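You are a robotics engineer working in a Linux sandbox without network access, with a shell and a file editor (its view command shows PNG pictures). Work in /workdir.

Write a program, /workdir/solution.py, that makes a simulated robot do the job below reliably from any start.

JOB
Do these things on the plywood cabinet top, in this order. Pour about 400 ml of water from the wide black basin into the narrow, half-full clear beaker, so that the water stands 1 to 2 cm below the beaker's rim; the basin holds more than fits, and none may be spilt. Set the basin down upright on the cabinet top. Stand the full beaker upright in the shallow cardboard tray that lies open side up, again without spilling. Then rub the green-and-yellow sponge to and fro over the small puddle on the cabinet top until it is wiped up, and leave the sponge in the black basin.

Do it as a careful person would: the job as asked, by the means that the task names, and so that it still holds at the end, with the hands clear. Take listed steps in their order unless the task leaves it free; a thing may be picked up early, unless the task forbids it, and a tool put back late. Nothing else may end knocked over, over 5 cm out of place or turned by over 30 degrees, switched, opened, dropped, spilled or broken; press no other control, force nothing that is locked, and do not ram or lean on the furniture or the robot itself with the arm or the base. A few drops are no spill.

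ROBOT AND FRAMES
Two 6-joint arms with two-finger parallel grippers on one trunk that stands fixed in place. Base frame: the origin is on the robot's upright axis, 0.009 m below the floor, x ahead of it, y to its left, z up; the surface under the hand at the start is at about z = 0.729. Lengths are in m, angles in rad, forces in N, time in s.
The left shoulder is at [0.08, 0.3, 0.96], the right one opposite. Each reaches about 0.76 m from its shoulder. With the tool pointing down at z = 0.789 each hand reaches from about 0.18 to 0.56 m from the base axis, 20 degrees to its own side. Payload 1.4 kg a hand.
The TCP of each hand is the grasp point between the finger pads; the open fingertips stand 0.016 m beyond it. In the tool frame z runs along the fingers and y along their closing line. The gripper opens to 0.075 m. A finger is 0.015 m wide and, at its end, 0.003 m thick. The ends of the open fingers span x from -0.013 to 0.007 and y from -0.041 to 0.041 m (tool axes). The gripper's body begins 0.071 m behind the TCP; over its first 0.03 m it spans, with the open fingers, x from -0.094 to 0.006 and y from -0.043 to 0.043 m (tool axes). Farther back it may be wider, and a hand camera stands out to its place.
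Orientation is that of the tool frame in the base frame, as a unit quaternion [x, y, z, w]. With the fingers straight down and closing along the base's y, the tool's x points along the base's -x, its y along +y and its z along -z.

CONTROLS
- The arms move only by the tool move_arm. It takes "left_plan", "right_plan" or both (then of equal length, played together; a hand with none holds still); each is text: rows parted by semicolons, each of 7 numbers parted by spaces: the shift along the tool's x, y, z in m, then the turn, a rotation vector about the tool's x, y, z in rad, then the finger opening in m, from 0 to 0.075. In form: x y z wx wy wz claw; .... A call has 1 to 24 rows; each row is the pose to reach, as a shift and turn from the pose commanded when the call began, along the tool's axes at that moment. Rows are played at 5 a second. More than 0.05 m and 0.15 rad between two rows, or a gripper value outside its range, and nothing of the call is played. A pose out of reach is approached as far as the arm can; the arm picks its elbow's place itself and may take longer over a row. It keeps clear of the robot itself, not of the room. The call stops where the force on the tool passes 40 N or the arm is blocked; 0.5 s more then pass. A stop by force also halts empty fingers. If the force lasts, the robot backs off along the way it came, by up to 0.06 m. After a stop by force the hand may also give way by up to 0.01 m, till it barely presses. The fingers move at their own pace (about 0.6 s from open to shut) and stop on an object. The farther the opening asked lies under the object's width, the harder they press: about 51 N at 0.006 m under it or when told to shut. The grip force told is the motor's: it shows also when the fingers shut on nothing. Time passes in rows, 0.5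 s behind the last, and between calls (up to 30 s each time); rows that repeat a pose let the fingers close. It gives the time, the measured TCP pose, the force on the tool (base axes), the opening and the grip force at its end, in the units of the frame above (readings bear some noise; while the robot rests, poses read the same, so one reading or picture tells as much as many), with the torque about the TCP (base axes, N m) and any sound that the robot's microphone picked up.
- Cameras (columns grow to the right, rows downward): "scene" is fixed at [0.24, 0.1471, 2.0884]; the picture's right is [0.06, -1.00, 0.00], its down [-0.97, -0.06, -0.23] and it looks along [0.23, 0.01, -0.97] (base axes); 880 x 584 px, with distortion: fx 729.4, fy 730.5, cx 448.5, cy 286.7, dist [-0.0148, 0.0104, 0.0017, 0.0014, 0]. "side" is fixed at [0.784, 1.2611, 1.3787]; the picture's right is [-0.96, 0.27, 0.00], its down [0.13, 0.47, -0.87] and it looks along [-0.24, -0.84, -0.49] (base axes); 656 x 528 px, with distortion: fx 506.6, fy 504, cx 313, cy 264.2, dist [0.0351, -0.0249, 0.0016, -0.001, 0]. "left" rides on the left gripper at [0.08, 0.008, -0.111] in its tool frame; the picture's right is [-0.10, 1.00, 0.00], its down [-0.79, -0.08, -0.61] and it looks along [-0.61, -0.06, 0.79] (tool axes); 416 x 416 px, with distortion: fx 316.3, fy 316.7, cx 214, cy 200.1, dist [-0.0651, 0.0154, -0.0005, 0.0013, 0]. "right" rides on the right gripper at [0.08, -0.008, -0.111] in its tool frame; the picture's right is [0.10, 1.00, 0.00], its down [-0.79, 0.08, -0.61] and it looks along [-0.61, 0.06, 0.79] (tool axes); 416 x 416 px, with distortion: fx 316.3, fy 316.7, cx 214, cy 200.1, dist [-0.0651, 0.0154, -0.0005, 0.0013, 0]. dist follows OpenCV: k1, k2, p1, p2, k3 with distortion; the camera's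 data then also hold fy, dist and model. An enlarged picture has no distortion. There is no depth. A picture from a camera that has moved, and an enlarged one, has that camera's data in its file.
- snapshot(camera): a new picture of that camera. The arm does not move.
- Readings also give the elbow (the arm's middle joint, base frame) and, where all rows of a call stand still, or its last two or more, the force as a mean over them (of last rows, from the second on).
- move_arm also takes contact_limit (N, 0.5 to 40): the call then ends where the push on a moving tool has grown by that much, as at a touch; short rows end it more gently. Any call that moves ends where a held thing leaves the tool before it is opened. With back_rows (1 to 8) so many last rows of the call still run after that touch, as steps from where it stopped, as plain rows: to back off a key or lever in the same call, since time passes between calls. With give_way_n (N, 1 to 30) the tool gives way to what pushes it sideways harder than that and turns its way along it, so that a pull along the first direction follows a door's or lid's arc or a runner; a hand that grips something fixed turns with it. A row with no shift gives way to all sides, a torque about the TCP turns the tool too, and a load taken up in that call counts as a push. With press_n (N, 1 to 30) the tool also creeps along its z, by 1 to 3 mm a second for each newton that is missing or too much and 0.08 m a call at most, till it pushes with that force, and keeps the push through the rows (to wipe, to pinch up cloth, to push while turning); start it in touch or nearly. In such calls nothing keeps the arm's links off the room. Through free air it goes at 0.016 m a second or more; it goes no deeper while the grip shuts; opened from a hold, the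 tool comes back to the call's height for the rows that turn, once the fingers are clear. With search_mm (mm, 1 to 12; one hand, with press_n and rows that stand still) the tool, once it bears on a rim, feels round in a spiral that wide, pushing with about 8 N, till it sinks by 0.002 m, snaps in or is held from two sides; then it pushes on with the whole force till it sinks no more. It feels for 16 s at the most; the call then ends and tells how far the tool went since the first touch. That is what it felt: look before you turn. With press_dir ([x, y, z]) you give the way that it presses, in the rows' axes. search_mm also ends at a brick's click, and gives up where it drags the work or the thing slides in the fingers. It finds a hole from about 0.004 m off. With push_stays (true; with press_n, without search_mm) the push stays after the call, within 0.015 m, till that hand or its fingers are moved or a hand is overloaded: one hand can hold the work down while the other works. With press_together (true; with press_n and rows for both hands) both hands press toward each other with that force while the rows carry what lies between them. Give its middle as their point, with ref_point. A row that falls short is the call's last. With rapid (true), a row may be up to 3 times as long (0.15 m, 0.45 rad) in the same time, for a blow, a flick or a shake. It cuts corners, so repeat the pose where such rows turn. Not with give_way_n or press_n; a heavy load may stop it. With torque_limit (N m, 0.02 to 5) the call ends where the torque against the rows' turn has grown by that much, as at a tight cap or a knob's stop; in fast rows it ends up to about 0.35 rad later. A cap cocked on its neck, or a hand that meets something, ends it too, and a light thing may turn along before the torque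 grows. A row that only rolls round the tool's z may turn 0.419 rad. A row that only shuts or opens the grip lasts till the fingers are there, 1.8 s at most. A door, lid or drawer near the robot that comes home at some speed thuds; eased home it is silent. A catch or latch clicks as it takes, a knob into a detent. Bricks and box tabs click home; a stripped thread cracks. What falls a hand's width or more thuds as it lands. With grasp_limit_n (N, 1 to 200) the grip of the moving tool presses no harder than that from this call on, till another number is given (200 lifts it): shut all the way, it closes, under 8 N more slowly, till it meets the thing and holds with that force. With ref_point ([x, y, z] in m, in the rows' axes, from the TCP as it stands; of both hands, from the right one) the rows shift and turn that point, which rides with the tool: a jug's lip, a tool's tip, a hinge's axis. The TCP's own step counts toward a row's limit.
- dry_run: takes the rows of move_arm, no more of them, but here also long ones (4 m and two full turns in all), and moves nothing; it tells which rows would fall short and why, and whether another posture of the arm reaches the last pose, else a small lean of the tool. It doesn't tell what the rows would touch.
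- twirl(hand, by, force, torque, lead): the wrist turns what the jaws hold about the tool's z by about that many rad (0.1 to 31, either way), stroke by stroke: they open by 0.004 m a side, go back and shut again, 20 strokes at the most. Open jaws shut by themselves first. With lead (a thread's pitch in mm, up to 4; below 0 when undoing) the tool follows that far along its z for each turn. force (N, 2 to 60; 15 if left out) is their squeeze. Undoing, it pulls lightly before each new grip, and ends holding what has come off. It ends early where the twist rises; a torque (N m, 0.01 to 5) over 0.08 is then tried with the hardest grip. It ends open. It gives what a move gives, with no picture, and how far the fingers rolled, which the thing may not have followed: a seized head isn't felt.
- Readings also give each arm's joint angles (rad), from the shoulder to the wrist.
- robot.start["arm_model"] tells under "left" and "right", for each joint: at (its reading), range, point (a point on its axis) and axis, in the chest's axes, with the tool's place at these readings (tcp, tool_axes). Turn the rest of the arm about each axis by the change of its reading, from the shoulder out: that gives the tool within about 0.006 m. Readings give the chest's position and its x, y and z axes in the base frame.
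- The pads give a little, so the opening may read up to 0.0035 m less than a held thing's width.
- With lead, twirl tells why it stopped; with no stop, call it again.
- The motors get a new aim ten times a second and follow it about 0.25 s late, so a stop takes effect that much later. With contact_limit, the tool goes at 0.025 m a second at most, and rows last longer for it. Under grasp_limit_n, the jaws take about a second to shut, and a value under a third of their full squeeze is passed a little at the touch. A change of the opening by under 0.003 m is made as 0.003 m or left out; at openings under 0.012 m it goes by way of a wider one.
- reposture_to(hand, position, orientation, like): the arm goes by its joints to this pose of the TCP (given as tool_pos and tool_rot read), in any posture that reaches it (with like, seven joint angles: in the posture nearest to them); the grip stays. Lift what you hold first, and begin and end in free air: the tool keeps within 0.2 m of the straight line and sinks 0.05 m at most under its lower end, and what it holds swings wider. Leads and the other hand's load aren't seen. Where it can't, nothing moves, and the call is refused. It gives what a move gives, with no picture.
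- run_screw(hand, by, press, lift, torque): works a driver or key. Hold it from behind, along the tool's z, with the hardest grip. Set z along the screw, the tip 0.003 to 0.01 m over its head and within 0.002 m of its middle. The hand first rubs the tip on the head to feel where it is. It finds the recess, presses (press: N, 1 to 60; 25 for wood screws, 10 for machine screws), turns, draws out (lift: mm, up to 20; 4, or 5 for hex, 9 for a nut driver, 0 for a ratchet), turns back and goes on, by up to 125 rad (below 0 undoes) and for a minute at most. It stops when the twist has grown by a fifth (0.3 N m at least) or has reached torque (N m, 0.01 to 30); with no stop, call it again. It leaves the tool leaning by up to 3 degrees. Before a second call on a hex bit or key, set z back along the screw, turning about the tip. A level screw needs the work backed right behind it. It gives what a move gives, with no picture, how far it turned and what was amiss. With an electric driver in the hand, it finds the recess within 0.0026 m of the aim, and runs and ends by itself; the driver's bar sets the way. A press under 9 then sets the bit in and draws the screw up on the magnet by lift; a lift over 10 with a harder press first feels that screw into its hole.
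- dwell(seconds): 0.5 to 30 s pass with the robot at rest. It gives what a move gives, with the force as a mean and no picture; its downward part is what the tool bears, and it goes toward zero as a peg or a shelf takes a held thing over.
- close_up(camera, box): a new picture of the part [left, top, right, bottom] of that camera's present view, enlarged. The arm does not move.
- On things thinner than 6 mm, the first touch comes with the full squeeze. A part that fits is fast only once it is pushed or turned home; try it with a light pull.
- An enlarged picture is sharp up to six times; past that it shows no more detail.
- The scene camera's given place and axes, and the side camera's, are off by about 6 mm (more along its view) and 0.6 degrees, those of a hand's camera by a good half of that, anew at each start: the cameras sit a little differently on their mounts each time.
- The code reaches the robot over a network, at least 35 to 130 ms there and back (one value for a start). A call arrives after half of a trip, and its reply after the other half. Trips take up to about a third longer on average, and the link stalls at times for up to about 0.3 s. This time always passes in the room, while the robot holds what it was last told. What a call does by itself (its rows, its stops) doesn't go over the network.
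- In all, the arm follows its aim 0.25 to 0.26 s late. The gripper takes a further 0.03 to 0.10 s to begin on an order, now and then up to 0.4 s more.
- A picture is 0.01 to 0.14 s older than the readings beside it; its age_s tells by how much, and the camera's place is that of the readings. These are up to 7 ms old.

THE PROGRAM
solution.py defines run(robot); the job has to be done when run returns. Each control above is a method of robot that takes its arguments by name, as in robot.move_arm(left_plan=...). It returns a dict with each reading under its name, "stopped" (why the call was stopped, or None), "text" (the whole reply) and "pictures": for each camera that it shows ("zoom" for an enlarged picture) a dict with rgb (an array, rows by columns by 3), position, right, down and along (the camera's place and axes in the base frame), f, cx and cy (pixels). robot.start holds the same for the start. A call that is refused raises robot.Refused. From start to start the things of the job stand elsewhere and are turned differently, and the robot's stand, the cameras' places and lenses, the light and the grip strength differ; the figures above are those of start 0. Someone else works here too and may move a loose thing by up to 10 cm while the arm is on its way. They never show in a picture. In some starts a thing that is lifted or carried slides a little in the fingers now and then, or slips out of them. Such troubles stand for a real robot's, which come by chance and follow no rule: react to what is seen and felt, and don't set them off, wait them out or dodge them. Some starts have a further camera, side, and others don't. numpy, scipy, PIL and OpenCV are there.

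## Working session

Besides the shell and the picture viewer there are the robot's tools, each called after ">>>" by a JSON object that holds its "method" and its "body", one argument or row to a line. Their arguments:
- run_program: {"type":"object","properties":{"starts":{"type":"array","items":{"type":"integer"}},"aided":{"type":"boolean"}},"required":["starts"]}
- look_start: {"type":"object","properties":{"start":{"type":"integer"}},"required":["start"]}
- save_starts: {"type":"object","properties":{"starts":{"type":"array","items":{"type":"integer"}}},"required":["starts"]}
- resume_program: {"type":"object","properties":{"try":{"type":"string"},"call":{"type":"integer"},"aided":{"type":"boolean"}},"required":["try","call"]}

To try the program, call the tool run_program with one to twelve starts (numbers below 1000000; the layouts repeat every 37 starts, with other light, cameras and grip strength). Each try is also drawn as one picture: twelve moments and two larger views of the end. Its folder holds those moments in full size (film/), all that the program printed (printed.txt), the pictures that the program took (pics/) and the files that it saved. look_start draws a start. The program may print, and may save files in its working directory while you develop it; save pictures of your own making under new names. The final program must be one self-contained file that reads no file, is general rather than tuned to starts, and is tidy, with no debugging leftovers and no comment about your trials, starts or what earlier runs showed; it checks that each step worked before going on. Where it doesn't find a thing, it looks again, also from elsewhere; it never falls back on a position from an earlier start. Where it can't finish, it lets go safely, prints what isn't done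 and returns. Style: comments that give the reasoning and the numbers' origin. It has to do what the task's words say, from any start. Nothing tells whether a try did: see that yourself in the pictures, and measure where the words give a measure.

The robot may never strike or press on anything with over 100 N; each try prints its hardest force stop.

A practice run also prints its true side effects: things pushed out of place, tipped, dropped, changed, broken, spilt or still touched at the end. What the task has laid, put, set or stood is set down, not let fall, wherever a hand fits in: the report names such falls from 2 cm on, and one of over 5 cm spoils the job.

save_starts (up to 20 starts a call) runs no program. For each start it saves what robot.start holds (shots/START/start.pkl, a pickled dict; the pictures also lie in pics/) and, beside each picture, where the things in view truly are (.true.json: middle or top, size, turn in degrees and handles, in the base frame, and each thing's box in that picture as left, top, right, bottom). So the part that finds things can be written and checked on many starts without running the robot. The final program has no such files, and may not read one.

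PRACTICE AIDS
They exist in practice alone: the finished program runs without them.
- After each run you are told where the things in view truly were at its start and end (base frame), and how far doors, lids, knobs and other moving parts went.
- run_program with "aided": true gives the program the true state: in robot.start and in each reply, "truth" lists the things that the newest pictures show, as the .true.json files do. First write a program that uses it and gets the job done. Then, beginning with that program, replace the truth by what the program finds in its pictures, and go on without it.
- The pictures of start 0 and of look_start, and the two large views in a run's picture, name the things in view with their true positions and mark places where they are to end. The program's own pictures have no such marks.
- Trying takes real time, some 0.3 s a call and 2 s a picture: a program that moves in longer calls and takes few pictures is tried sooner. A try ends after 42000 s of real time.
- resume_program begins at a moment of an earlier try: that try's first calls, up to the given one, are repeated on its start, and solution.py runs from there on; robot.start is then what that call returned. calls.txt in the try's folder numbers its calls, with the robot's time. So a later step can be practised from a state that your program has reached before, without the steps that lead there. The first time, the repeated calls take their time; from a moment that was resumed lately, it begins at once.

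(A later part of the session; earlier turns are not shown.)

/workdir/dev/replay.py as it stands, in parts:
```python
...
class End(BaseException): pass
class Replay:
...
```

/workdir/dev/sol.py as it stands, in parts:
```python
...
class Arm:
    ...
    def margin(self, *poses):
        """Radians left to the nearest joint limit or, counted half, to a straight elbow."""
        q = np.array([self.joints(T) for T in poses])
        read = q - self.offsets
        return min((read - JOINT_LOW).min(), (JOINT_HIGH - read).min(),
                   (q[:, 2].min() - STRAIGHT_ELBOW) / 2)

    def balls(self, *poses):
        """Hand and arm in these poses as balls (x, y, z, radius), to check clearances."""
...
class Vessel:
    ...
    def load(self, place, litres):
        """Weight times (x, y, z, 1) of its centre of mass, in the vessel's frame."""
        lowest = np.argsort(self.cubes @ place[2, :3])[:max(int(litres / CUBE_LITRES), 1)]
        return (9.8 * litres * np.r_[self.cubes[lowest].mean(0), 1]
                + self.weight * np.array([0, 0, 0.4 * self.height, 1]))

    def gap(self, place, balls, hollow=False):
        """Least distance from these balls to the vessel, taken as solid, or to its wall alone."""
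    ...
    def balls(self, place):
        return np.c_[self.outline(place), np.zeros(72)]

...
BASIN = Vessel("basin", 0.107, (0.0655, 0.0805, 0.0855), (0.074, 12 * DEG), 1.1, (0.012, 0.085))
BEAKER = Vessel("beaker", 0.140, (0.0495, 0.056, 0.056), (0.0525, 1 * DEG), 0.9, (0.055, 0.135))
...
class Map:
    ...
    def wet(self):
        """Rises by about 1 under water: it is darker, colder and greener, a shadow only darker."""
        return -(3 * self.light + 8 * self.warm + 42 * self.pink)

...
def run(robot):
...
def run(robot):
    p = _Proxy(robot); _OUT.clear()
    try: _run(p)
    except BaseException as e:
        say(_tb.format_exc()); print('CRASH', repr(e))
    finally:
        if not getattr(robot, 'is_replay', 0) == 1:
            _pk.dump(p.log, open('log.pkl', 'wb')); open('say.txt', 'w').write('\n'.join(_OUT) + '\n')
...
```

```bash
cd /workdir/dev; cat src/70_job.py
```

```text
# ----------------------------------------------------------------------- job

# The middle of the 1 to 2 cm asked for, and the range in which no more is poured.
FULL_LEVEL, FULL_ENOUGH = BEAKER.height - 0.0155, BEAKER.height - 0.0183


class Job:
    """The steps of the job. Each begins by looking, so that it can be taken again."""

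    def __init__(self, robot):
        self.rig = Rig(robot)
        self.hold = None            # the vessel in a hand
        self.sponge_grip = None     # the tool's pose in the sponge's frame, while it is held
        self.wet = None             # spots still to be wiped
        self.beaker_level = BEAKER.height / 2

    # ---- finding things

    def seek(self, what, spot):
        """What `spot` finds in the newest overview, or in another, or with the hands' cameras."""
        for by_hand in (None, False, True):
            if by_hand is not None:
                self.overview = Overview(self.rig, by_hand)
            found = spot(self.overview)
            if found is not None:
                return found
        raise Trouble(f"the {what} is not to be seen")

    def find_vessel(self, vessel):
        """Where it stands and how high the water is in it."""
        def spot(overview):
            middle, fit = (spot_basin(overview) if vessel is BASIN
                           else spot_beaker(overview, self.beaker_level))
            rough = pose([*middle, self.rig.top])
            views = [self.rig.look("scene", vessel.outline(rough, 0.025))] + overview.tiles
            for view in views if fit > 0.3 else []:
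                edges = Edges(view, apply(rough, vessel.height * UP))
                place, support = fit_rim(edges, vessel, rough, [0.02, 0.02, 0])
                if support > 0.4:
                    level, clear = fit_level(edges, vessel, place, *vessel.levels)
                    DBG('vessel', locals())
                    return place, level
            return None
        return self.seek(vessel.name, spot)

    def stands_at(self, vessel, place, *cameras):
        """The vessel's place from a new look; someone may have moved it meanwhile."""
        for name in cameras:
            edges = Edges(self.rig.look(name, vessel.outline(place, 0.025)),
                          apply(place, vessel.height * UP))
            found, support = fit_rim(edges, vessel, place, [0.012, 0.012, 0 if name == "scene" else 0.005])
            DBG('stands', locals())
            if support > 0.42:
                return found
        raise Trouble(f"the {vessel.name} is no longer where it was")

    def find_tray(self):
        def spot(overview):
            place, fit = spot_tray(overview)
            DBG('tray', locals())
            return place if fit > 0.45 else None
        return self.seek("tray", spot)

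    def find_sponge(self):
        grid = Grid(WORK_LOW, WORK_HIGH, 0.001)
        return self.seek("sponge", lambda overview: spot_sponge(overview, grid, self.rig.top))

    def find_puddle(self):
        def spot(overview):
            flat = Map(overview, 0, step=0.0015)
            wood = flat.plywood() & ~flat.behind(self.rig.scene_pose, BEAKER.outline(self.beaker))
            outline, clear = spot_puddle(flat, flat.depth_in(wood) > 0.005)
            return (outline, flat) if clear > 0.4 else None
        return self.seek("puddle", spot)

    # ---- vessels

    def pinch_places(self, arm, place, grip, other, other_place):
        """The vessel's frame spun to each side from which the arm might pinch it, rated."""
        for angle in np.arange(-80, 81, 8) * DEG:
            spun = pose(place[:3, 3], rz(arm.bearing(place[:3, 3]) + angle))
            tools = spun @ grip, raised(spun @ grip, 0.07)
            yield (merit(arm.margin(*tools), other.gap(other_place, arm.balls(*tools)))
                   * (1 - 0.05 * abs(angle))), spun

    def take(self, arm, vessel, place, grip, litres):
        arm.claw = PINCH_OPEN
        arm.reach_out(raised(place @ grip, 0.07))
        arm.settle(1)
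        place = self.stands_at(vessel, place, "scene", arm.side)
        stop = arm.move(place @ grip, step=0.012, ease=True)
        if stop or apart(arm.now(), arm.aim)[0] > 0.018:
            raise Trouble(f"the fingers didn't get down round the {vessel.name}'s wall")
        arm.settle()
        DBG('at', locals())
        arm.grip(0.016)
        arm.grip(0.0)
        DBG('at', locals())
        hold = Hold(arm, vessel, place, grip, litres)
        if not hold.firm():
            raise Trouble(f"the fingers missed the {vessel.name}")
        self.hold = hold
        hold.lift(0.03)
        return hold

    def put(self, place, *cameras):
        self.hold.go_to(raised(place, 0.02), *cameras)
        self.hold.set_down(place)
        self.hold = None

    # ---- step 1: pour

    def plan_pour(self, arm, litres, spot):
        """The grip, the basin's frame as it stands and as it is set down, the way and the lip."""
        first = BASIN.brim_tilt(litres) - SHY_OF_BRIM
        tilts = np.linspace(first, BASIN.brim_tilt(litres - 0.42) + 9 * DEG, 3)
        plans = []
        for pitch in np.arange(40, 66, 5) * DEG:
            grip = BASIN.pinch(pitch, arm.sign)
            pours = []
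            for way in arm.bearing(self.beaker[:3, 3]) - arm.sign * np.arange(30, 151, 10) * DEG:
                for lip in -arm.sign * np.arange(90, 136, 15) * DEG:
                    places = [beside(self.beaker, way, lip)] + [
                        pouring_place(self.beaker, way, lip, tilt) for tilt in tilts]
                    tools = [place @ grip for place in places]
                    gap = min([BEAKER.gap(self.beaker, arm.balls(*tools))] + [
                        BEAKER.gap(self.beaker, BASIN.balls(blend(end, places[0], share)))
                        for end in (self.basin, spot) for share in (0.4, 0.7)])
                    detour = apart(self.basin, places[0])[0]
                    pours.append((merit(arm.margin(*tools) - 0.1, gap) * (1 - 0.3 * detour), (way, lip)))
            parts = [max(rated, key=lambda entry: entry[0]) for rated in (
                self.pinch_places(arm, self.basin, grip, BEAKER, self.beaker),
                self.pinch_places(arm, spot, grip, BEAKER, self.beaker), pours)]
            # Steeper fingers reach deeper down the wall, flatter ones farther out.
            plans.append((min(part[0] for part in parts) * (1.5 - pitch),
                          (grip, parts[0][1], parts[1][1], *parts[2][1])))
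        return best_of(plans, "pick up the basin and pour from it")

    def plan_watch(self, eye, way, busy):
        """A pose in which the free hand's camera sees the beaker, above its own fingertips."""
        rated = []
        for side in np.array([-70, -50, -30, 0, 30, 50, 70]) * DEG:
            for spin in np.arange(-90, 91, 15) * DEG:
                for distance in (0.36, 0.42):
                    R = rz(way + np.pi + side) @ ry(35 * DEG) @ np.eye(3)[[2, 0, 1]] @ rz(spin)
                    camera = pose(apply(self.beaker, 0.13 * UP) - distance * R[:, 2], R @ rx(-13 * DEG))
                    tool = camera @ inv(eye.mount)
                    balls = eye.balls(tool)
                    gap = min(clearance(balls, busy), (balls[:, 2] - balls[:, 3]).min() - self.rig.top - 0.04)
                    rated.append((merit(eye.margin(tool), gap, 0.06)
                                  * (1 + 0.1 * abs(side) - 0.05 * abs(spin)), tool))
        return best_of(rated, "watch the beaker")

    def read_level(self, eye, low):
        """The water's height in the beaker, measured from the rim in the same picture."""
        for name in (eye.side, eye.side, "scene"):
            edges = Edges(self.rig.look(name, BEAKER.outline(self.beaker, 0.02)),
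                          apply(self.beaker, BEAKER.height * UP))
            place, support = fit_rim(edges, BEAKER, self.beaker, [0.01, 0.01, 0.008])
            level, clear = fit_level(edges, BEAKER, place, low, BEAKER.levels[1])
            DBG('read', locals())
            if support > 0.42 and clear > 0.35:
                return level
            self.rig.call("dwell", seconds=1.5)
        raise Trouble("the beaker's rim and water don't show where they were")

    def basin_spot(self, arm):
        """Bare wood near the basin's place, clear of the later work, where a hand reaches into it."""
        flat = Map(self.overview, 0)
        unseen = flat.behind(self.rig.scene_pose, BASIN.outline(self.basin, 0.012))
        nearest = ndimage.distance_transform_edt(unseen, return_indices=True)[1]

        def away(point):
            return norm(flat.grid.xy - point[:2], axis=-1)

        wood = flat.plywood()[tuple(nearest)] | (away(self.basin[:3, 3]) < BASIN.foot + 0.006)
        room = flat.depth_in(wood) - BASIN.foot
        cost = (0.3 * away(self.basin[:3, 3]) + (room < 0) + 5 * np.maximum(0.015 - room, 0)
                + 2 * np.maximum(away(arm.shoulder) - 0.61, 0)
                + 3 * np.maximum(0.2 - away(self.beaker[:3, 3]), 0)
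                + 3 * np.maximum(0.19 - away(self.find_sponge()[:3, 3]), 0)
                + 5 * np.maximum(0.19 - away(self.find_puddle()[0].mean(0)), 0))
        return pose([*flat.peak(-cost)[0], self.rig.top])

    def pour(self):
        """pouring the water and setting the basin down"""
        rig, arm, eye = self.rig, self.rig.left, self.rig.right
        self.overview = Overview(rig)
        self.basin, depth = self.find_vessel(BASIN)
        self.beaker, self.beaker_level = self.find_vessel(BEAKER)
        if self.beaker_level > FULL_ENOUGH:
            return
        litres = BASIN.litres_at(depth)
        grip, origin, spot, way, lip = self.plan_pour(arm, litres, self.basin_spot(arm))
        places = [pouring_place(self.beaker, way, lip, tilt * DEG) for tilt in (25, 45, 65)]
        watch = self.plan_watch(eye, way, np.concatenate(
            [arm.balls(place @ grip) for place in places] + [BASIN.balls(place) for place in places]))
        DBG('plan', locals())

        hold = self.take(arm, BASIN, origin, grip, litres)
        eye.claw = WIDE_OPEN
        eye.reach_out(watch)
        self.beaker = self.stands_at(BEAKER, self.beaker, "scene", eye.side)
        hold.move(beside(self.beaker, way, lip))
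        tilt = BASIN.brim_tilt(litres) - SHY_OF_BRIM
        hold.retreat = [pouring_place(self.beaker, way, lip, tilt - 5 * DEG, back=0.03), hold.aim()]
        hold.go_to(hold.retreat[0], "scene", eye.side)
        self.fill(hold, eye, way, lip, tilt)
        hold.move(*hold.retreat, raised(spot, 0.045))
        hold.retreat = []
        self.put(spot, "scene", eye.side)

    def fill(self, hold, eye, way, lip, tilt):
        for _ in range(7):
            hold.go_to(pouring_place(self.beaker, way, lip, tilt), "scene", eye.side)
            before = self.read_level(eye, self.beaker_level - 0.008)
            missing = BEAKER.litres_at(FULL_LEVEL) - BEAKER.litres_at(before)
            # The first dip stops well short, and shows how much the basin really holds.
            wanted = 0.62 * missing if missing > 0.22 else missing
            tilts = plan_dip(hold.litres, wanted, tilt)
            guesses = hold.litres + np.linspace(-0.15, 0.15, 61)
            hold.play([pouring_place(self.beaker, way, lip, tilt) for tilt in tilts[1:]],
                      drain(hold.litres, tilts))
            self.rig.call("dwell", seconds=2.5)      # for the waves to die down
            self.beaker_level = self.read_level(eye, before - 0.002)
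            poured = BEAKER.litres_at(self.beaker_level) - BEAKER.litres_at(before)
            misfits = [abs(guess - drain(guess, tilts)[-1] - max(poured, 0.003)) for guess in guesses]
            DBG('dip', locals())
            hold.litres = (guesses.mean() + guesses[np.argmin(misfits)]) / 2 - poured
            if self.beaker_level > FULL_ENOUGH:
                return
            tilt = min(tilts[-1], BASIN.brim_tilt(hold.litres) - SHY_OF_BRIM)
        raise Trouble("the beaker doesn't fill")

    # ---- step 2: the beaker into the tray

    def tray_spots(self, tray):
        """Places on the tray's floor, rated: clear of its walls, and where the cabinet bears it."""
        flat = Map(self.overview, 0)
        borne = flat.depth_in(flat.hull(flat.grid.xy[flat.plywood()]))
        for x in np.linspace(-0.03, 0.03, 5):
            for y in np.linspace(-0.075, 0.075, 9):
                place = tray @ pose([x, y, 0])
                room = (TRAY_HALF - np.abs([x, y])).min() - BEAKER.foot
                inside = flat.grid.value(borne, place[None, :2, 3])[0]
                yield ramp(room, 0, 0.05) * ramp(inside, -0.01, 0.07) - 0.1 * np.hypot(x, y), place

    def stand_beaker(self):
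        """standing the beaker in the tray"""
        arm = self.rig.right
        self.overview = Overview(self.rig)
        self.basin, _ = self.find_vessel(BASIN)
        self.beaker, level = self.find_vessel(BEAKER)
        tray = self.find_tray()
        if (np.abs(apply(inv(tray), self.beaker[:3, 3])[:2]) < TRAY_HALF - BEAKER.foot + 0.01).all():
            return
        spots = sorted(self.tray_spots(tray), key=lambda entry: -entry[0])[:25]
        plans = []
        for pitch in np.arange(30, 61, 5) * DEG:
            grip = BEAKER.pinch(pitch, arm.sign)
            start = max(self.pinch_places(arm, self.beaker, grip, BASIN, self.basin), key=lambda e: e[0])
            end = max(((score * max(rating, 0.01), spun) for rating, spot in spots
                       for score, spun in self.pinch_places(arm, spot, grip, BASIN, self.basin)),
                      key=lambda e: e[0])
            plans.append((min(start[0], end[0]) * (1.5 - pitch), (grip, start[1], end[1])))
        grip, origin, spot = best_of(plans, "carry the beaker to the tray")
        DBG('plan', locals())
        hold = self.take(arm, BEAKER, origin, grip, BEAKER.litres_at(self.beaker_level))
        over = TRAY_WALL + 0.03
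        hold.go_to(raised(origin, over), "scene", arm.side)
        hold.move(raised(spot, over))
        self.put(spot, "scene", arm.side)

    # ---- step 3: wipe, and the sponge into the basin

    def free_of_vessels(self, arm, *tools):
        balls = arm.balls(*tools)
        return merit(arm.margin(*tools), min(BASIN.gap(self.basin, balls), BEAKER.gap(self.beaker, balls)))

    def check_sponge(self, arm, stop=None):
        """Squeezed to half its width the sponge pushes back with about 10 N."""
        if arm.read("grip_force") < 3:
            raise Trouble("the sponge is not in the fingers")
        if stop:
            raise Trouble(f"the arm with the sponge was stopped: {stop}")

    def take_sponge(self, arm):
        sponge, arm.claw = self.find_sponge(), WIDE_OPEN
        # Across its width, the fingertips 1 cm above the top; pitched, it later reaches farther.
        grips = [(pitch, pose(0.026 * UP, tool_axes(flip, pitch)))
                 for flip in (0, np.pi) for pitch in np.array([-10, 0, 10, 20]) * DEG]
        grip = best_of([(self.free_of_vessels(arm, sponge @ grip, raised(sponge @ grip, 0.1))
                         * (1 + 0.3 * pitch), grip) for pitch, grip in grips], "pick up the sponge")
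        arm.reach_out(raised(sponge @ grip, 0.1))
        arm.settle(1)
        seen = spot_sponge(self.rig.look(arm.side), Grid.around(sponge[:2, 3], 0.09, 0.001), self.rig.top)
        DBG('sponge', locals())
        if seen is None or apart(seen, sponge)[0] > 0.012 or abs(seen[:3, 0] @ sponge[:3, 1]) > 0.15:
            raise Trouble("the sponge is no longer where it was")
        sponge[:3, 3] = (sponge[:3, 3] + seen[:3, 3]) / 2
        arm.move(raised(sponge @ grip, 0.035), step=0.02)
        arm.settle(1)
        arm.move(sponge @ grip, step=0.01)
        arm.settle(1)
        DBG('at', locals())
        if apart(arm.now(), arm.aim)[0] > 0.012:
            raise Trouble("the fingers didn't get down round the sponge")
        self.sponge, self.sponge_grip = sponge, inv(sponge) @ arm.now()
        if self.sponge_grip[1, 1] < 0:      # the same sponge, its x toward the gripper's body
            self.sponge, self.sponge_grip = sponge @ HALF_TURN, HALF_TURN @ self.sponge_grip
        arm.grip(0.032)
        self.check_sponge(arm, arm.move(raised(arm.aim, 0.05), step=0.015))

    def rub(self, arm, press):
        """To and fro along the fingers' closing line, in lanes that overlap by half and more."""
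        plans = []
        for yaw in np.arange(-45, 46, 15) * DEG:
            frame = pose(self.rig.top * UP, rz(yaw))
            spots = self.wet @ frame[:2, :2]
            # The sponge trails by 2 cm, and only its middle wipes at the ends of a stroke.
            low, high = spots.min(0) - [-0.025, 0.02], spots.max(0) + [-0.025, 0.02]
            lanes = (np.linspace(high[0], low[0], int((high[0] - low[0]) / 0.04) + 2)
                     if high[0] > low[0] else [(low[0] + high[0]) / 2])
            tools = [frame @ pose([x, y, -press]) @ self.sponge_grip
                     for x in lanes for y in [high[1], low[1]] * 2 + [high[1]]]
            plans.append((self.free_of_vessels(arm, *tools) * (1 - 0.3 * abs(yaw)), tools))
        tools = best_of(plans, "reach the puddle")
        self.check_sponge(arm, arm.travel(raised(tools[0], 0.05)))
        arm.settle(1)
        self.check_sponge(arm, arm.move(tools[0], step=0.012) or arm.move(*tools[1:], step=0.025))
        DBG('at', locals())
        self.check_sponge(arm, arm.move(raised(arm.aim, 0.1), step=0.02))

    def stow_sponge(self, arm):
        """Lower it as far into the basin as the hand fits, so that it is set down, not dropped."""
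        self.basin, depth = self.find_vessel(BASIN)
        corners = SPONGE * [[x, y, z] for x in (-0.5, 0.5) for y in (-0.45, 0.45) for z in (0, 1)]
        plans = []
        for yaw in np.arange(-30, 31, 15) * DEG:
            frame = pose(self.basin[:3, 3], rz(arm.bearing(self.basin[:3, 3]) + yaw))
            for tilt, x, z in itertools.product(np.arange(0, 56, 5) * DEG, (-0.012, -0.004, 0.004),
                                                np.arange(0.008, 0.05, 0.008)):
                place = pose([x, 0, 0], ry(-tilt)) @ pose(-SPONGE[2] / 2 * UP)
                place = frame @ raised(place, z - apply(place, corners)[:, 2].min())
                tools = [raised(place, height) @ self.sponge_grip for height in (0, 0.04, 0.135 - z)]
                balls = np.r_[arm.balls(*tools), np.c_[apply(place, corners), np.zeros(8)]]
                rating = merit(arm.margin(*tools), BASIN.gap(self.basin, balls, hollow=True), 0.007)
                plans.append((rating * np.exp(-15 * (tools[0][2, 3] - self.rig.top)), tools))
        low, _, high = best_of(plans, "reach into the basin")
        arm.reach_out(high)
        arm.settle(1)
        self.check_sponge(arm)
        shift = self.stands_at(BASIN, self.basin, "scene", arm.side) @ inv(self.basin)
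        arm.move(shift @ low, step=0.015, ease=True)
        DBG('stow', locals())
        arm.relax()
        arm.grip(0.068)
        self.sponge_grip = None
        arm.move(shift @ high, step=0.015)

    def wipe(self):
        """wiping up the puddle and leaving the sponge in the basin"""
        arm = self.rig.left
        self.overview = Overview(self.rig)
        self.basin, _ = self.find_vessel(BASIN)
        if self.wet is None:
            self.puddle, self.unwiped = self.find_puddle()
            self.wet = self.puddle
        if len(self.wet) == 0 and self.sponge_in_basin():
            return
        self.take_sponge(arm)
        # The soft arm turns a few millimetres of command below the top into about 4 N.
        for press in (0.005, 0.008, 0.012):
            if len(self.wet):
                self.rub(arm, press)
                self.overview = Overview(self.rig)
                self.wet = still_wet(self.unwiped, Map(self.overview, 0, step=0.0015), self.puddle)
                DBG('left', locals())
        self.stow_sponge(arm)
        self.overview = Overview(self.rig)
        if not self.sponge_in_basin():
            raise Trouble("the sponge doesn't lie in the basin")

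    def sponge_in_basin(self):
        grid = Grid.around(self.basin[:2, 3], 0.07, 0.002)
        image, seen = self.overview.flatten(grid, self.rig.top + 0.04)
        inside = norm(grid.xy - self.basin[:2, 3], axis=-1) < BASIN.inner(0.04)
        return (green(image) & seen & inside).sum() * grid.step ** 2 > 0.2 * SPONGE[0] * SPONGE[1]

    # ---- when a step fails

    def let_go(self):
        """Put back what is held where it was taken from, and get both hands clear."""
        hold, self.hold = self.hold, None
        if hold and hold.firm():
            hold.move(*hold.retreat, raised(hold.origin, 0.07))
            hold.set_down(hold.origin)
        for arm in self.rig.arms.values():
            if arm is self.rig.left and self.sponge_grip is not None:
                if arm.read("grip_force") > 3:
                    arm.travel(raised(self.sponge @ self.sponge_grip, 0.12))
                    arm.move(self.sponge @ self.sponge_grip, step=0.015)
                self.sponge_grip = None
                arm.grip(WIDE_OPEN)
            elif arm.claw < PINCH_OPEN:
                arm.grip(PINCH_OPEN)
            low = self.rig.top + 0.18 - arm.aim[2, 3]
            if low > 0:
                arm.move(raised(arm.aim, low), step=0.02)
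            arm.park()


def run(robot):
    job = Job(robot)
    calibrate(job.rig)
    for step in (job.pour, job.stand_beaker, job.wipe):
        for _ in range(4):
            try:
                step()
                break
            except Trouble as trouble:
                print(f"Trouble in {step.__doc__}: {trouble}.")
                DBG('trouble', locals())
                job.let_go()
        else:
            print(f"Not done: {step.__doc__}.")
            return
```

```bash
cd /workdir/dev; ls ../ ../runs* | head -60; cat s.sh v.py rigs.py replay.py shots.py ed.py up.py
```

```text
../:
dev
pics
runs
shots
solution.py
start0

../runs:
003_start13
004_start19
005_start19
005_start35
006_start19
007_start13
008_start19
009_start19
010_start19
011_start19
012_start0
012_start13
012_start6
#!/bin/bash
cat $(ls -d /workdir/runs/*start$1 | tail -1)/say.txt | sed 's/  */ /g; s/\[ /[/g; s/ \]/]/g; s/array//g; s/[(),\x27]//g'
import sys
from replay import *
from sheet import sheet
# v.py run cols height n n n ...
log=load(sys.argv[1]);h=int(sys.argv[3]);ns=[int(a) for a in sys.argv[4:]]
ims=[img(log,n) for n in ns];ims=[cv2.resize(i,None,fx=h/i.shape[0],fy=h/i.shape[0],interpolation=cv2.INTER_AREA) for i in ims]
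sheet(ims,'/workdir/dev/sh0.png',int(sys.argv[2]),None,1,ns)
from replay import *
import sol
def rig_of(run):
    """calibrated rig + first overview of a logged run"""
    log=load(run); r=Replay(log); rig=sol.Rig(r); sol._Proxy.truth=None
    sol.calibrate(rig); ov=sol.Overview(rig)
    return log,rig,ov
def view_of(log,rig,n):
    r=unpack(log[n][2]); v=sol.View(list(r['pictures'].values())[0])
    k=n
    while isinstance(log[k][2],str) or 'left_tool_pos' not in log[k][2]: k-=1
    rig.reply=log[k][2]; v.pose=rig.camera_pose(log[n][1]['camera'])
    for a in rig.arms.values(): a.claw=float(a.read('opening'))
    v.balls=np.concatenate([a.balls(a.now()) for a in rig.arms.values()]); return v
def tru(log,name,n=None):
    for k in (range(len(log)) if n is None else range(n,-1,-1)):
        for t in (not isinstance(log[k][2],str) and log[k][2].get('truth')) or []:
            if name in t['name']: return t

def draw(v,curves,h=520):
    k=h/v.rgb.shape[0]; im=cv2.resize(v.rgb[...,::-1],None,fx=k,fy=k,interpolation=cv2.INTER_CUBIC)
    for c,col in zip(curves,[(0,255,0),(0,0,255),(255,0,0),(0,255,255)]*3):
        hid=sol.hidden(v.pose[:3,3],c,v.balls)
        for p,x in zip((v.project(c)+.5)*k-.5,hid): cv2.circle(im,tuple(int(a*16) for a in np.clip(p,-99,9999)),18,(255,0,255) if x else col,-1,cv2.LINE_AA,4)
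    return im
import pickle,cv2,glob,sys,os,numpy as np
def load(run):
    run=sorted(glob.glob(f'/workdir/runs/*{run}'))[-1] if not os.path.isdir(run) else run
    log=pickle.load(open(run+'/log.pkl','rb'))
    return log
def unpack(r):
    r=dict(r);r['pictures']={c:{k:(cv2.imdecode(v,1) if k=='rgb' else v) for k,v in p.items()} for c,p in r['pictures'].items()};return r
def img(log,n): return list(unpack(log[n][2])['pictures'].values())[0]['rgb'][...,::-1].copy()
def pics(log,cam=None): return [n for n,e in enumerate(log) if e[0] in('snapshot','close_up') and not isinstance(e[2],str) and cam in(None,e[1]['camera'])]
class End(BaseException): pass
class Replay:
    is_replay=1
    class Refused(Exception): pass
    def __init__(s,log,upto=None): s.log=log[:upto];s.start=unpack(log[0][2]);s.n=0
    def __getattr__(s,name):
        def f(**kw):
            s.n+=1
            if s.n>=len(s.log) or s.log[s.n][0]!=name: raise End(f'diverged at {s.n} {name}')
            r=s.log[s.n][2]
            if isinstance(r,str): raise s.Refused(r)
            return unpack(r)
        return f
import pickle,json,glob,numpy as np,sol
def shot(n):
    s=pickle.load(open(f'/workdir/shots/{n}/start.pkl','rb'))
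    tr={}
    for f in sorted(glob.glob(f'/workdir/shots/{n}/pics/*.true.json')):
        for t in json.load(open(f))['things']: tr.setdefault(t['name'].split()[-1],t)
    return s,tr
class Ov:
    def __init__(s,st,tr):
        s.v=sol.View(st['pictures']['scene']); s.top=tr['top']['top'][2]; s.flatten=s.v.flatten
        b,_=sol.spot_basin(s); s.v.pose=sol.pose([*(np.array(tr['basin']['centre'][:2])-b),0])@s.v.pose; s.pose=s.v.pose
def sub(f,a,b):
    f='/workdir/dev/'+f;s=open(f).read();assert s.count(a)==1,(f,s.count(a),a);open(f,'w').write(s.replace(a,b))
import sys
from replay import *
from sheet import sheet
import sol
# up.py run cols scale crop(l,t,r,b) n n ... : pictures turned upright
log=load(sys.argv[1]);ims=[];ns=[int(a) for a in sys.argv[5:]]
for n in ns:
    p=list(unpack(log[n][2])['pictures'].values())[0];im=p['rgb'][...,::-1].copy()
    a=np.degrees(np.arctan2(p['right'][2],-p['down'][2]))
    h,w=im.shape[:2];ims.append(cv2.warpAffine(im,cv2.getRotationMatrix2D((w/2,h/2),a,1),(w,h),flags=cv2.INTER_CUBIC))
sheet(ims,'sh0.png',int(sys.argv[2]),eval(sys.argv[4]),float(sys.argv[3]),ns)
```

```bash
cd /workdir/dev; ./s.sh 0 | cut -c1-260
```

```text
[34 59s] calib rms [1.4 1. 1.2 1.2 0.9 2.2 1. 0.9 1.3 1.5] top 0.7252 true [0.749 0.193 0.729] scene [0.3 0.3 0.7 0. -2.2 -0.9]
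[34 59s] right dq [-0. 0.5 -0.6 2.6 -0.7 -0.3] seat [-1.2 0.5 6.5] tips [6.6 -40. 6.5 43.2]
[34 59s] left dq [0.4 1.2 -0.6 3.4 1.2 1.] seat [2.3 0.2 -7.7] tips [4.5 -41.3 4.9 35.5]
[39 59s] found basin [0.7149 0.1052] fit 0.74 0.68 level 51.0 0.66 err [0.9 1.2 -4.3] tilt 0.0 0
[40 59s] found beaker [0.5042 -0.0398] fit 0.87 0.64 level 72.0 0.73 err [0.2 -1.8 -3.8] tilt 0.0 0
[40 59s] puddle [[0.45 0.06] 0.98 [0.55 0.02] 0.14]
[40 59s] best pick up the basin and pour from it 0.69
[40 59s] best watch the beaker 1.06
[40 59s] plan pitch 45 yaws [23 -17] spot [0.654 0.122] [-138 -135]
[44 72s] stands basin scene 0.85 [-0.2 -1.1 0.]
[47 76s] at lag [0.2 -1.1 1.] [-0.2 -0. 0.1] o 0.0449 F [-2.3 0.9 -0.8]
[49 78s] at lag [-1.1 -1.2 -3.1] [0.3 0.2 -0.3] o 0.0065 F [-5.1 1.8 1.6]
[54 88s] stands beaker scene 0.66 [-0. 0.1 0.]
[58 95s] held 0.64 rot [-0.2 2.3 3.4] shift [0.1 1.9 0.9] lag [3.4 -1.4 -0.8] o 0.0061 err [-0.1 -1.1 -1.9] tilt 22.3 24
[61 97s] held 0.62 rot [-0.3 -1.8 -0.9] shift [-0.1 2.7 -1.9] lag [3.1 -2.8 0.5] o 0.0061 err [0.8 -1.4 -1.1] tilt 25.3 26
[64 98s] held 0.64 rot [-1.4 1.3 0.2] shift [-0. -0.4 1.] lag [1.6 -0.6 0.6] o 0.0061 err [-0.7 -1.6 -1.9] tilt 22.7 25
[69 103s] held 0.61 rot [3.5 -0.9 0.] shift [-0. -1.4 -1.8] lag [1.1 -1.4 -1.8] o 0.0061 err [-0.1 -0.9 -2.] tilt 32.0 32
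[72 105s] held 0.61 rot [-1.5 0. -0.4] shift [-0. 2.1 0.3] lag [1. -3.5 -0.8] o 0.0061 err [0.4 -1.1 -1.3] tilt 28.4 29
[75 107s] level right 75.0 0.71 0.62 [-1.4 -1.5 4.7]
[78 115s] level right 113.3 0.7 0.62 [-1.5 -1.6 4.7]
[78 115s] DIP litres 0.663 wanted 0.252 poured 0.31 infer 0.723 tilts [29.2 54.4 38.9] 19
[81 116s] held 0.54 rot [1.3 -0.7 0.7] shift [-0.1 -1.4 -3.8] lag [1.2 -0.7 4.8] o 0.0061 err [0.5 -0.7 -1.8] tilt 40.7 40
[84 118s] level right 113.0 0.7 0.63 [-1.4 -1.6 4.7]
[87 126s] level right 123.5 0.69 0.64 [-1.5 -1.6 4.7]
[87 126s] DIP litres 0.382 wanted 0.097 poured 0.089 infer 0.372 tilts [38.9 60.9 45.4] 18
[93 135s] held 0.6 rot [-0.6 0.8 3.3] shift [-0.1 -1.7 1.1] lag [-1.5 -0.4 3.9] o 0.0058 err [-0.2 0.9 -2.8] tilt 1.6 2
[96 137s] held 0.6 rot [-1.1 -4.6 1.2] shift [0.1 -0.2 1.] lag [-2.8 -0.1 1.4] o 0.0058 err [2.5 -0.4 -2.5] tilt 4.5 2
[99 139s] held 0.54 rot [0.4 5.5 -5.1] shift [-0. -4.5 4.6] lag [-2.6 -2.5 3.4] o 0.0058 err [-1.1 1.1 -2.5] tilt 5.7 4
[104 147s] down lag [-1.4 0.8 1.6] [0.3 0.1 0.3] o 0.0058 F [0.5 -0.5 1.5]
[116 163s] found basin [0.6602 0.1166] fit 0.84 0.67 level 20.3 0.59 err [0.2 -0.4 -4.3] tilt 0.0 0
[117 163s] found beaker [0.5046 -0.0402] fit 0.86 0.54 level 122.5 0.68 err [0.6 -2.2 -3.8] tilt 0.0 0
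[117 163s] tray [0.54 -0.3] 0.77 [-7. 8.]
[117 163s] best carry the beaker to the tray 0.98
[117 163s] plan pitch 30 yaws [31 1] spot [0.54 -0.3] []
[121 173s] stands beaker scene 0.63 [-0.8 0.9 0.]
[124 177s] at lag [-0.1 0.3 -0.3] [0.1 -0.1 0.1] o 0.0449 F [1.1 1.2 1.1]
[126 179s] at lag [-1.1 1. -2.1] [-0. 0.1 0.3] o 0.0051 F [-3.6 -0.8 1.5]
[131 185s] held 0.62 rot [1.5 -0.5 -5.6] shift [0. -0.6 -5.] lag [-1.2 -0.2 -6.8] o 0.0051 err [-1.5 -0.  4.] tilt 1.7 1
[134 187s] held 0.57 rot [-0.6 -0.6 2.5] shift [0. 1.4 -2.9] lag [-0.7 -0.3 -0.6] o 0.0051 err [-2.7 -3.1 4.1] tilt 0.7 1
[140 196s] held 0.57 rot [-0.4 -0. 1.1] shift [0. 0.4 0.7] lag [1.6 -1.3 2.5] o 0.0051 err [-4.2 -3.1 0.6] tilt 0.6 1
[145 203s] down lag [0.2 -1.1 6.6] [-0.3 -0.1 -0.4] o 0.0051 F [0.6 -0.2 4.5]
[155 212s] found basin [0.6602 0.1166] fit 0.84 0.67 level 20.3 0.59 err [0.2 -0.4 -4.3] tilt 0.0 0
[155 212s] puddle [[0.45 0.06] 0.95 [0.55 0.02] 0.23]
[155 212s] best pick up the sponge 1.1
[159 219s] sponge [0.4523 0.2084] hand-scene [5.8 -3.1] [-1.7 2.4]
[163 223s] at lag [-0. 0.1 -0.1] [0.2 -0.1 -0.1] o 0.0748 F [-0.7 -0.5 1.7]
[164 225s] STOPPED stopped in row 2 left hand: the held thing left the tool; the commanded pose is now the measured one
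[165 226s] best reach the puddle -2.46
[165 226s] TROUBLE there is no way to reach the puddle
[176 237s] found basin [0.6602 0.1166] fit 0.84 0.67 level 20.3 0.6 err [0.2 -0.4 -4.3] tilt 0.0 0
[176 237s] best pick up the sponge 1.1
[180 244s] sponge [0.4532 0.2094] hand-scene [5.1 -2.9] [-1.8 2.4]
[184 248s] at lag [-0.1 0.1 0.2] [-0.1 -0.1 -0.2] o 0.0751 F [-0.8 0.4 1.9]
[185 250s] STOPPED stopped in row 2 left hand: the held thing left the tool; the commanded pose is now the measured one
[186 252s] best reach the puddle -2.46
[186 252s] TROUBLE there is no way to reach the puddle
[197 263s] found basin [0.6602 0.1166] fit 0.84 0.67 level 20.3 0.59 err [0.2 -0.4 -4.3] tilt 0.0 0
[197 263s] best pick up the sponge 1.1
[201 270s] sponge [0.4538 0.2101] hand-scene [3.7 -3.1] [-1.2 3.1]
[205 274s] at lag [-3.1 0.1 -1.] [0.4 0.6 0.] o 0.0751 F [-4.3 0.6 0.6]
[206 275s] STOPPED stopped in row 2 left hand: the held thing left the tool; the commanded pose is now the measured one
[207 277s] best reach the puddle -2.33
[207 277s] TROUBLE there is no way to reach the puddle
[218 288s] found basin [0.6602 0.1166] fit 0.84 0.67 level 20.3 0.59 err [0.2 -0.4 -4.3] tilt 0.0 0
[218 288s] best pick up the sponge 1.1
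[222 294s] sponge [0.4541 0.2088] hand-scene [6. -4.2] [-1.9 2.8]
[226 299s] at lag [-0.7 0. -0.6] [-0.1 0.2 -0.] o 0.0745 F [0.7 -0.4 0.6]
[227 301s] STOPPED stopped in row 2 left hand: the held thing left the tool; the commanded pose is now the measured one
[228 302s] best reach the puddle -2.45
[228 302s] TROUBLE there is no way to reach the puddle
```

```bash
cd /workdir/dev; cat > t_rub.py <<'E'
from replay import *
import sol,sys
from sol import *
log=load(sys.argv[1]); r=Replay(log)
def hook(v):
    if 'puddle' in v['what']:
        import inspect
        f=inspect.currentframe().f_back.f_back.f_back.f_locals
        job=f['self'];arm=f['arm']
        print('grip',job.sponge_grip.round(3),'basin',job.basin[:2,3],'beaker',job.beaker[:2,3], 'wet',job.wet.min(0),job.wet.max(0))
        for s,tools in v['rated']:
            b=arm.balls(*tools)
            print(round(s,2),round(arm.margin(*tools),3),round(BASIN.gap(job.basin,b),3),round(BEAKER.gap(job.beaker,b),3))
        raise End()
sol._dbg_best=hook
sol.run(r)
E
python3 t_rub.py 012_start0; python3 t_rub.py 012_start6
```

```text
grip [[-0.94   0.001  0.342 -0.   ]
 [ 0.002  1.     0.003  0.   ]
 [-0.342  0.003 -0.94   0.026]
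 [ 0.     0.     0.     1.   ]] basin [0.6602 0.1166] beaker [ 0.5046 -0.0402] wet [0.4017 0.0035] [0.4864 0.1165]
-2.46 0.569 0.003 -0.032
-3.01 0.615 0.008 -0.036
-4.1 0.557 0.03 -0.044
-6.42 0.497 0.054 -0.064
-5.31 0.407 0.064 -0.058
-4.93 0.332 0.045 -0.058
-4.66 0.278 0.023 -0.061
CRASH End()
Trouble in pouring the water and setting the basin down: the basin has slipped out of the fingers.
Trouble in pouring the water and setting the basin down: the fingers didn't get down round the basin's wall.
grip [[-0.941 -0.004  0.338 -0.001]
 [-0.003  1.     0.003  0.001]
 [-0.338  0.002 -0.941  0.026]
 [ 0.     0.     0.     1.   ]] basin [0.605  0.1505] beaker [ 0.5272 -0.0507] wet [ 0.3815 -0.0113] [0.4708 0.1022]
-1.08 0.575 -0.014 0.001
-1.06 0.597 -0.013 -0.011
-1.77 0.534 -0.008 -0.019
-3.54 0.474 0.018 -0.035
-4.33 0.401 0.038 -0.047
-3.89 0.31 0.047 -0.046
-4.13 0.27 0.032 -0.054
CRASH End()
```

```bash
cd /workdir/dev; ./s.sh 6 | cut -c1-230 | head -60; echo; ./s.sh 13 | cut -c1-230 | head -32
```

```text
[34 61s] calib rms [1.5 0.8 0.7 1.4 1.1 1.9 1.2 1.4 1.9 1.4] top 0.7197 true [0.703 0.228 0.722] scene [-0.4 -1.3 -0.5 -0.2 0.9 -0.6]
[34 61s] right dq [0.1 0.8 -0.1 0.8 0.4 -2.4] seat [-0.1 -0.2 -10.] tips [3.3 -38. 2.8 37.9]
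[34 61s] left dq [-0.1 1.1 -0.6 1.2 -0.1 -1.4] seat [-1.4 -0.8 0.] tips [4. -39.2 4. 41.1]
[39 61s] found basin [0.5765 0.1758] fit 0.8 0.84 level 50.8 0.68 err [-1.5 0.8 -1.8] tilt 0.0 0
[40 61s] found beaker [0.5273 -0.0506] fit 0.9 0.74 level 73.8 0.84 err [-1.7 -0.6 -2.3] tilt 0.0 0
[40 61s] puddle [[0.43 0.05] 0.95 [0.55 0.01] 0.21]
[40 61s] best pick up the basin and pour from it 0.77
[40 61s] best watch the beaker 1.03
[40 61s] plan pitch 40 yaws [-14 -16] spot [0.604 0.154] [-118 -105]
[44 72s] stands basin scene 0.88 [0.1 -0.3 0.]
[47 76s] at lag [-1.4 -0.8 -2.9] [-0.1 0.5 -0.2] o 0.0449 F [5.4 0.9 -2.6]
[49 79s] at lag [-1.4 -0.5 -3.] [0.2 0.4 -0.3] o 0.0057 F [2.8 -0.6 0.2]
[51 83s] STOPPED stopped in row 5 left hand: the held thing left the tool; the commanded pose is now the measured one
[51 83s] TROUBLE the basin has slipped out of the fingers
[60 90s] found basin [0.5846 0.1653] fit 0.85 0.84 level 12.0 0.5 err [-1.4 1.3 -1.8] tilt 0.0 0
[61 90s] found beaker [0.5273 -0.0506] fit 0.9 0.73 level 74.0 0.84 err [-1.7 -0.6 -2.3] tilt 0.0 0
[61 90s] puddle [[0.43 0.05] 0.93 [0.77 0.37] 0.2]
[61 90s] best pick up the basin and pour from it 0.64
[61 90s] best watch the beaker 1.06
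[61 90s] plan pitch 45 yaws [-15 -16] spot [0.604 0.154] [-118 -90]
[65 99s] stands basin scene 0.89 [0.1 -0.4 0.]
[66 102s] TROUBLE the fingers didnt get down round the basins wall
[74 108s] found basin [0.5846 0.1653] fit 0.85 0.85 level 51.0 0.66 err [-1.4 1.3 -1.8] tilt 0.0 0
[75 108s] found beaker [0.5273 -0.0506] fit 0.89 0.73 level 73.8 0.84 err [-1.7 -0.6 -2.3] tilt 0.0 0
[75 108s] puddle [[0.43 0.05] 0.95 [0.55 0.01] 0.21]
[75 108s] best pick up the basin and pour from it 0.78
[75 108s] best watch the beaker 1.03
[75 108s] plan pitch 40 yaws [-15 -16] spot [0.604 0.152] [-118 -105]
[79 117s] stands basin scene 0.89 [0.1 -0.4 0.]
[82 121s] at lag [-0.5 -0.6 -0.] [-0.1 0. 0.1] o 0.0455 F [-2.7 1. 2.]
[84 123s] at lag [-0.8 0.2 -1.8] [0.4 -0.1 -0.2] o 0.0034 F [0.4 0.2 1.1]
[89 133s] stands beaker scene 0.73 [-0. 0. 0.]
[93 139s] held 0.62 rot [0.1 0.4 2.9] shift [-0. -0.7 -1.4] lag [-6.2 16.2 -36.3] o 0.0034 err [-0.1 1.8 0.8] tilt 28.2 28
[96 141s] held 0.63 rot [-0.6 -0.5 -0.5] shift [-0. 1.6 -1.1] lag [-6.5 14. -30.7] o 0.0034 err [-0.2 2.3 1.] tilt 27.4 28
[101 146s] held 0.65 rot [1.1 0.7 0.4] shift [-0. -0.3 1.2] lag [-2.9 8.5 -20.7] o 0.0034 err [-0.5 1.2 0.7] tilt 32.3 32
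[104 148s] level right 73.5 0.67 0.67 [1.8 0.5 4.]
[107 156s] level right 112.3 0.7 0.72 [1.6 0.4 4.2]
[107 156s] DIP litres 0.663 wanted 0.259 poured 0.314 infer 0.718 tilts [29.2 55. 39.3] 19
[110 157s] held 0.66 rot [0.1 -1.2 -0.8] shift [-0.1 1.8 -4.1] lag [-2.8 2.6 -7.1] o 0.0032 err [-0.7 1.6 1.1] tilt 40.6 40
[113 159s] held 0.67 rot [-0.3 0.3 0.3] shift [-0. -0.6 -0.6] lag [-3.1 4.3 -2.1] o 0.0032 err [-1.  1.1 1.4] tilt 39.9 39
[116 162s] level right 112.3 0.71 0.71 [1.7 0.3 4.]
[119 169s] level right 125.3 0.69 0.73 [2.1 0.5 3.8]
[119 169s] DIP litres 0.376 wanted 0.104 poured 0.11 infer 0.381 tilts [39.3 62. 46.1] 18
[125 179s] held 0.7 rot [0. 0.9 1.6] shift [-0. 0. 2.1] lag [-2.7 -1.3 -0.7] o 0.0031 err [-1.4 1.8 0.4] tilt 2.0 2
[130 186s] down lag [0.3 0.3 5.4] [0. -0.3 -0.3] o 0.0031 F [1. -0.9 3.9]
[142 202s] found basin [0.605 0.1505] fit 0.86 0.85 level 20.0 0.72 err [-1.  0.5 -1.8] tilt 0.0 0
[143 202s] found beaker [0.5272 -0.0507] fit 0.91 0.72 level 125.3 0.71 err [-1.8 -0.7 -2.3] tilt 0.0 0
[143 202s] tray [0.564 -0.288] 0.81 [6. 12.]
[143 202s] best carry the beaker to the tray 0.8
[143 202s] plan pitch 30 yaws [29 -6] spot [0.6221 -0.285] []
[147 212s] stands beaker scene 0.7 [0. 0.1 0.]
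[150 216s] at lag [-0.5 -1.1 -1.6] [-0.2 0.1 -0.1] o 0.0449 F [-2.4 0.4 0.2]
[152 218s] at lag [-1.5 -0.3 -1.3] [-0.2 0.2 0.2] o 0.0064 F [-4.2 -0.9 1.]
[157 224s] held 0.52 rot [-0.5 0.6 -2.2] shift [-0.1 0.1 10.5] lag [-1.4 -0.6 -5.5] o 0.0064 err [-4.8 -5.8 -10.6] tilt 1.0 1
[160 226s] held 0.52 rot [0.3 -0.5 0.4] shift [0. -0.2 1.6] lag [-0.7 0. -4.6] o 0.0064 err [-5.  -5.  -11.8] tilt 0.7 2
[166 235s] held 0.58 rot [2.1 -4.4 -7.3] shift [-0.4 -3. -10.2] lag [-2. -3. 6.2] o 0.0057 err [-0.4 -0.7 0.7] tilt 4.8 5
[169 237s] held 0.62 rot [-1.4 -0.7 -1.1] shift [-0. 1.3 -2.] lag [-1.6 -0.9 5.2] o 0.0057 err [-0.6 -2.3 0.3] tilt 1.9 1
[174 245s] down lag [-0.9 -0.6 4.2] [-0.2 -0.3 0.1] o 0.0057 F [-9.9 0.5 2.3]
[184 256s] found basin [0.605 0.1505] fit 0.86 0.85 level 20.0 0.72 err [-1.  0.5 -1.8] tilt 0.0 0
[184 256s] puddle [[0.43 0.05] 0.91 [0.77 0.37] 0.19]

[34 59s] calib rms [1.8 0.8 0.9 1.1 1. 1.2 0.6 0.7 0.9 0.8] top 0.7095 true [0.746 0.129 0.715] scene [0.8 -0.1 0.4 -0.4 0.6 -1.8]
[34 59s] right dq [-0.1 0.6 -0.5 0.1 0. -1.2] seat [4.5 -2.7 -1.] tips [1.7 -44.5 1.6 36.1]
[34 59s] left dq [0.2 0.7 -0.6 4.1 -0.8 0.4] seat [-0.5 0.7 -0.3] tips [5.7 -40. 5.7 40.1]
[39 59s] found basin [0.7 -0.0056] fit 0.84 0.61 level 16.0 0.5 err [4.  0.4 -5.] tilt 0.0 0
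[40 59s] found beaker [0.5157 -0.1071] fit 0.86 0.66 level 73.5 0.76 err [-0.3 -2.1 -5.5] tilt 0.0 0
[40 59s] puddle [[0.44 -0.0] 0.86 [0.86 -0.52] 0.34]
[40 59s] best pick up the basin and pour from it 0.58
[40 59s] best watch the beaker 1.05
[40 59s] plan pitch 50 yaws [14 -24] spot [0.656 0.038] [-123 -105]
[44 72s] stands basin scene 0.73 [-0.8 -0.8 0.]
[47 76s] at lag [-0.3 -0.9 -3.] [-0. -0.1 -0.2] o 0.0451 F [5.9 -2.1 -1.]
[49 78s] at lag [0.6 -1.4 -1.9] [-0.4 -0.4 -0.] o 0.01 F [3.9 -0.6 0.1]
[54 87s] stands beaker scene 0.68 [0. -0. 0.]
[58 94s] held 0.6 rot [1.1 0.7 -0.5] shift [0.1 -0.4 -4.5] lag [-5.7 3.1 -38.4] o 0.01 err [-0.9 2.  -2.2] tilt 49.8 50
[63 99s] held 0.61 rot [0.3 -0.6 0.2] shift [-0. -2.3 -1.8] lag [-1.2 2.1 -2.8] o 0.01 err [-0.7 1.8 -1.6] tilt 53.6 54
[66 101s] level right 115.8 0.57 0.56 [0.3 1.9 4.6]
[69 109s] level right 134.8 0.59 0.35 [9.9 3.1 -0.3]
[69 109s] DIP litres 0.166 wanted 0.074 poured 0.163 infer 0.266 tilts [53.2 79.7 59.6] 22
[75 119s] held 0.56 rot [0.7 -0.5 1.6] shift [0.1 2.7 3.4] lag [6.7 -0.8 14.1] o 0.0096 err [3.8 -0.  -6.9] tilt 2.7 2
[78 121s] held 0.56 rot [-0.2 0.1 -1.] shift [-0.1 3.6 2.] lag [6.7 -2.7 14.] o 0.0096 err [3.1 0.2 -6.3] tilt 2.0 2
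[83 128s] down lag [1.8 1.1 2.4] [0.6 -0.8 0.3] o 0.0096 F [1.3 -0.6 1.9]
[95 144s] found basin [0.6594 0.0409] fit 0.84 0.64 level 73.8 0.36 err [3.4 0.9 -5.] tilt 0.0 0
[96 144s] found beaker [0.5161 -0.1069] fit 0.68 0.47 level 130.0 0.52 err [0.1 -0.9 -5.5] tilt 0.0 0
[96 144s] tray [0.504 -0.372] 0.78 [-1. 8.]
[96 144s] best carry the beaker to the tray 0.51
[96 144s] plan pitch 30 yaws [23 -7] spot [0.5615 -0.363] []
[100 154s] stands beaker scene 0.56 [-0.2 0.3 0.]
[103 158s] at lag [0.2 -0.6 -0.6] [-0. 0.2 0.] o 0.0451 F [-6.7 -2.1 2.3]
[105 160s] at lag [0.7 -0.8 -0.3] [-0.4 -0.2 0.] o 0.0059 F [-4.9 -0.5 0.2]
[110 166s] held 0.53 rot [1.2 -2.7 -12.2] shift [-0.5 1.1 -5.9] lag [-0.8 -1.4 -3.8] o 0.0059 err [7.2 1.5 4.5] tilt 2.4 1
[113 168s] held 0.59 rot [0.1 1.4 0.6] shift [-0. 0.8 1.1] lag [1.6 -0.8 5.1] o 0.0059 err [5.5 0.4 1.6] tilt 0.7 2
[119 177s] held 0.64 rot [-0.4 0.7 3.7] shift [-0.2 -2.6 0.4] lag [1.1 -3.6 10.5] o 0.0059 err [2.3 -1.8 -0.4] tilt 1.1 0
```

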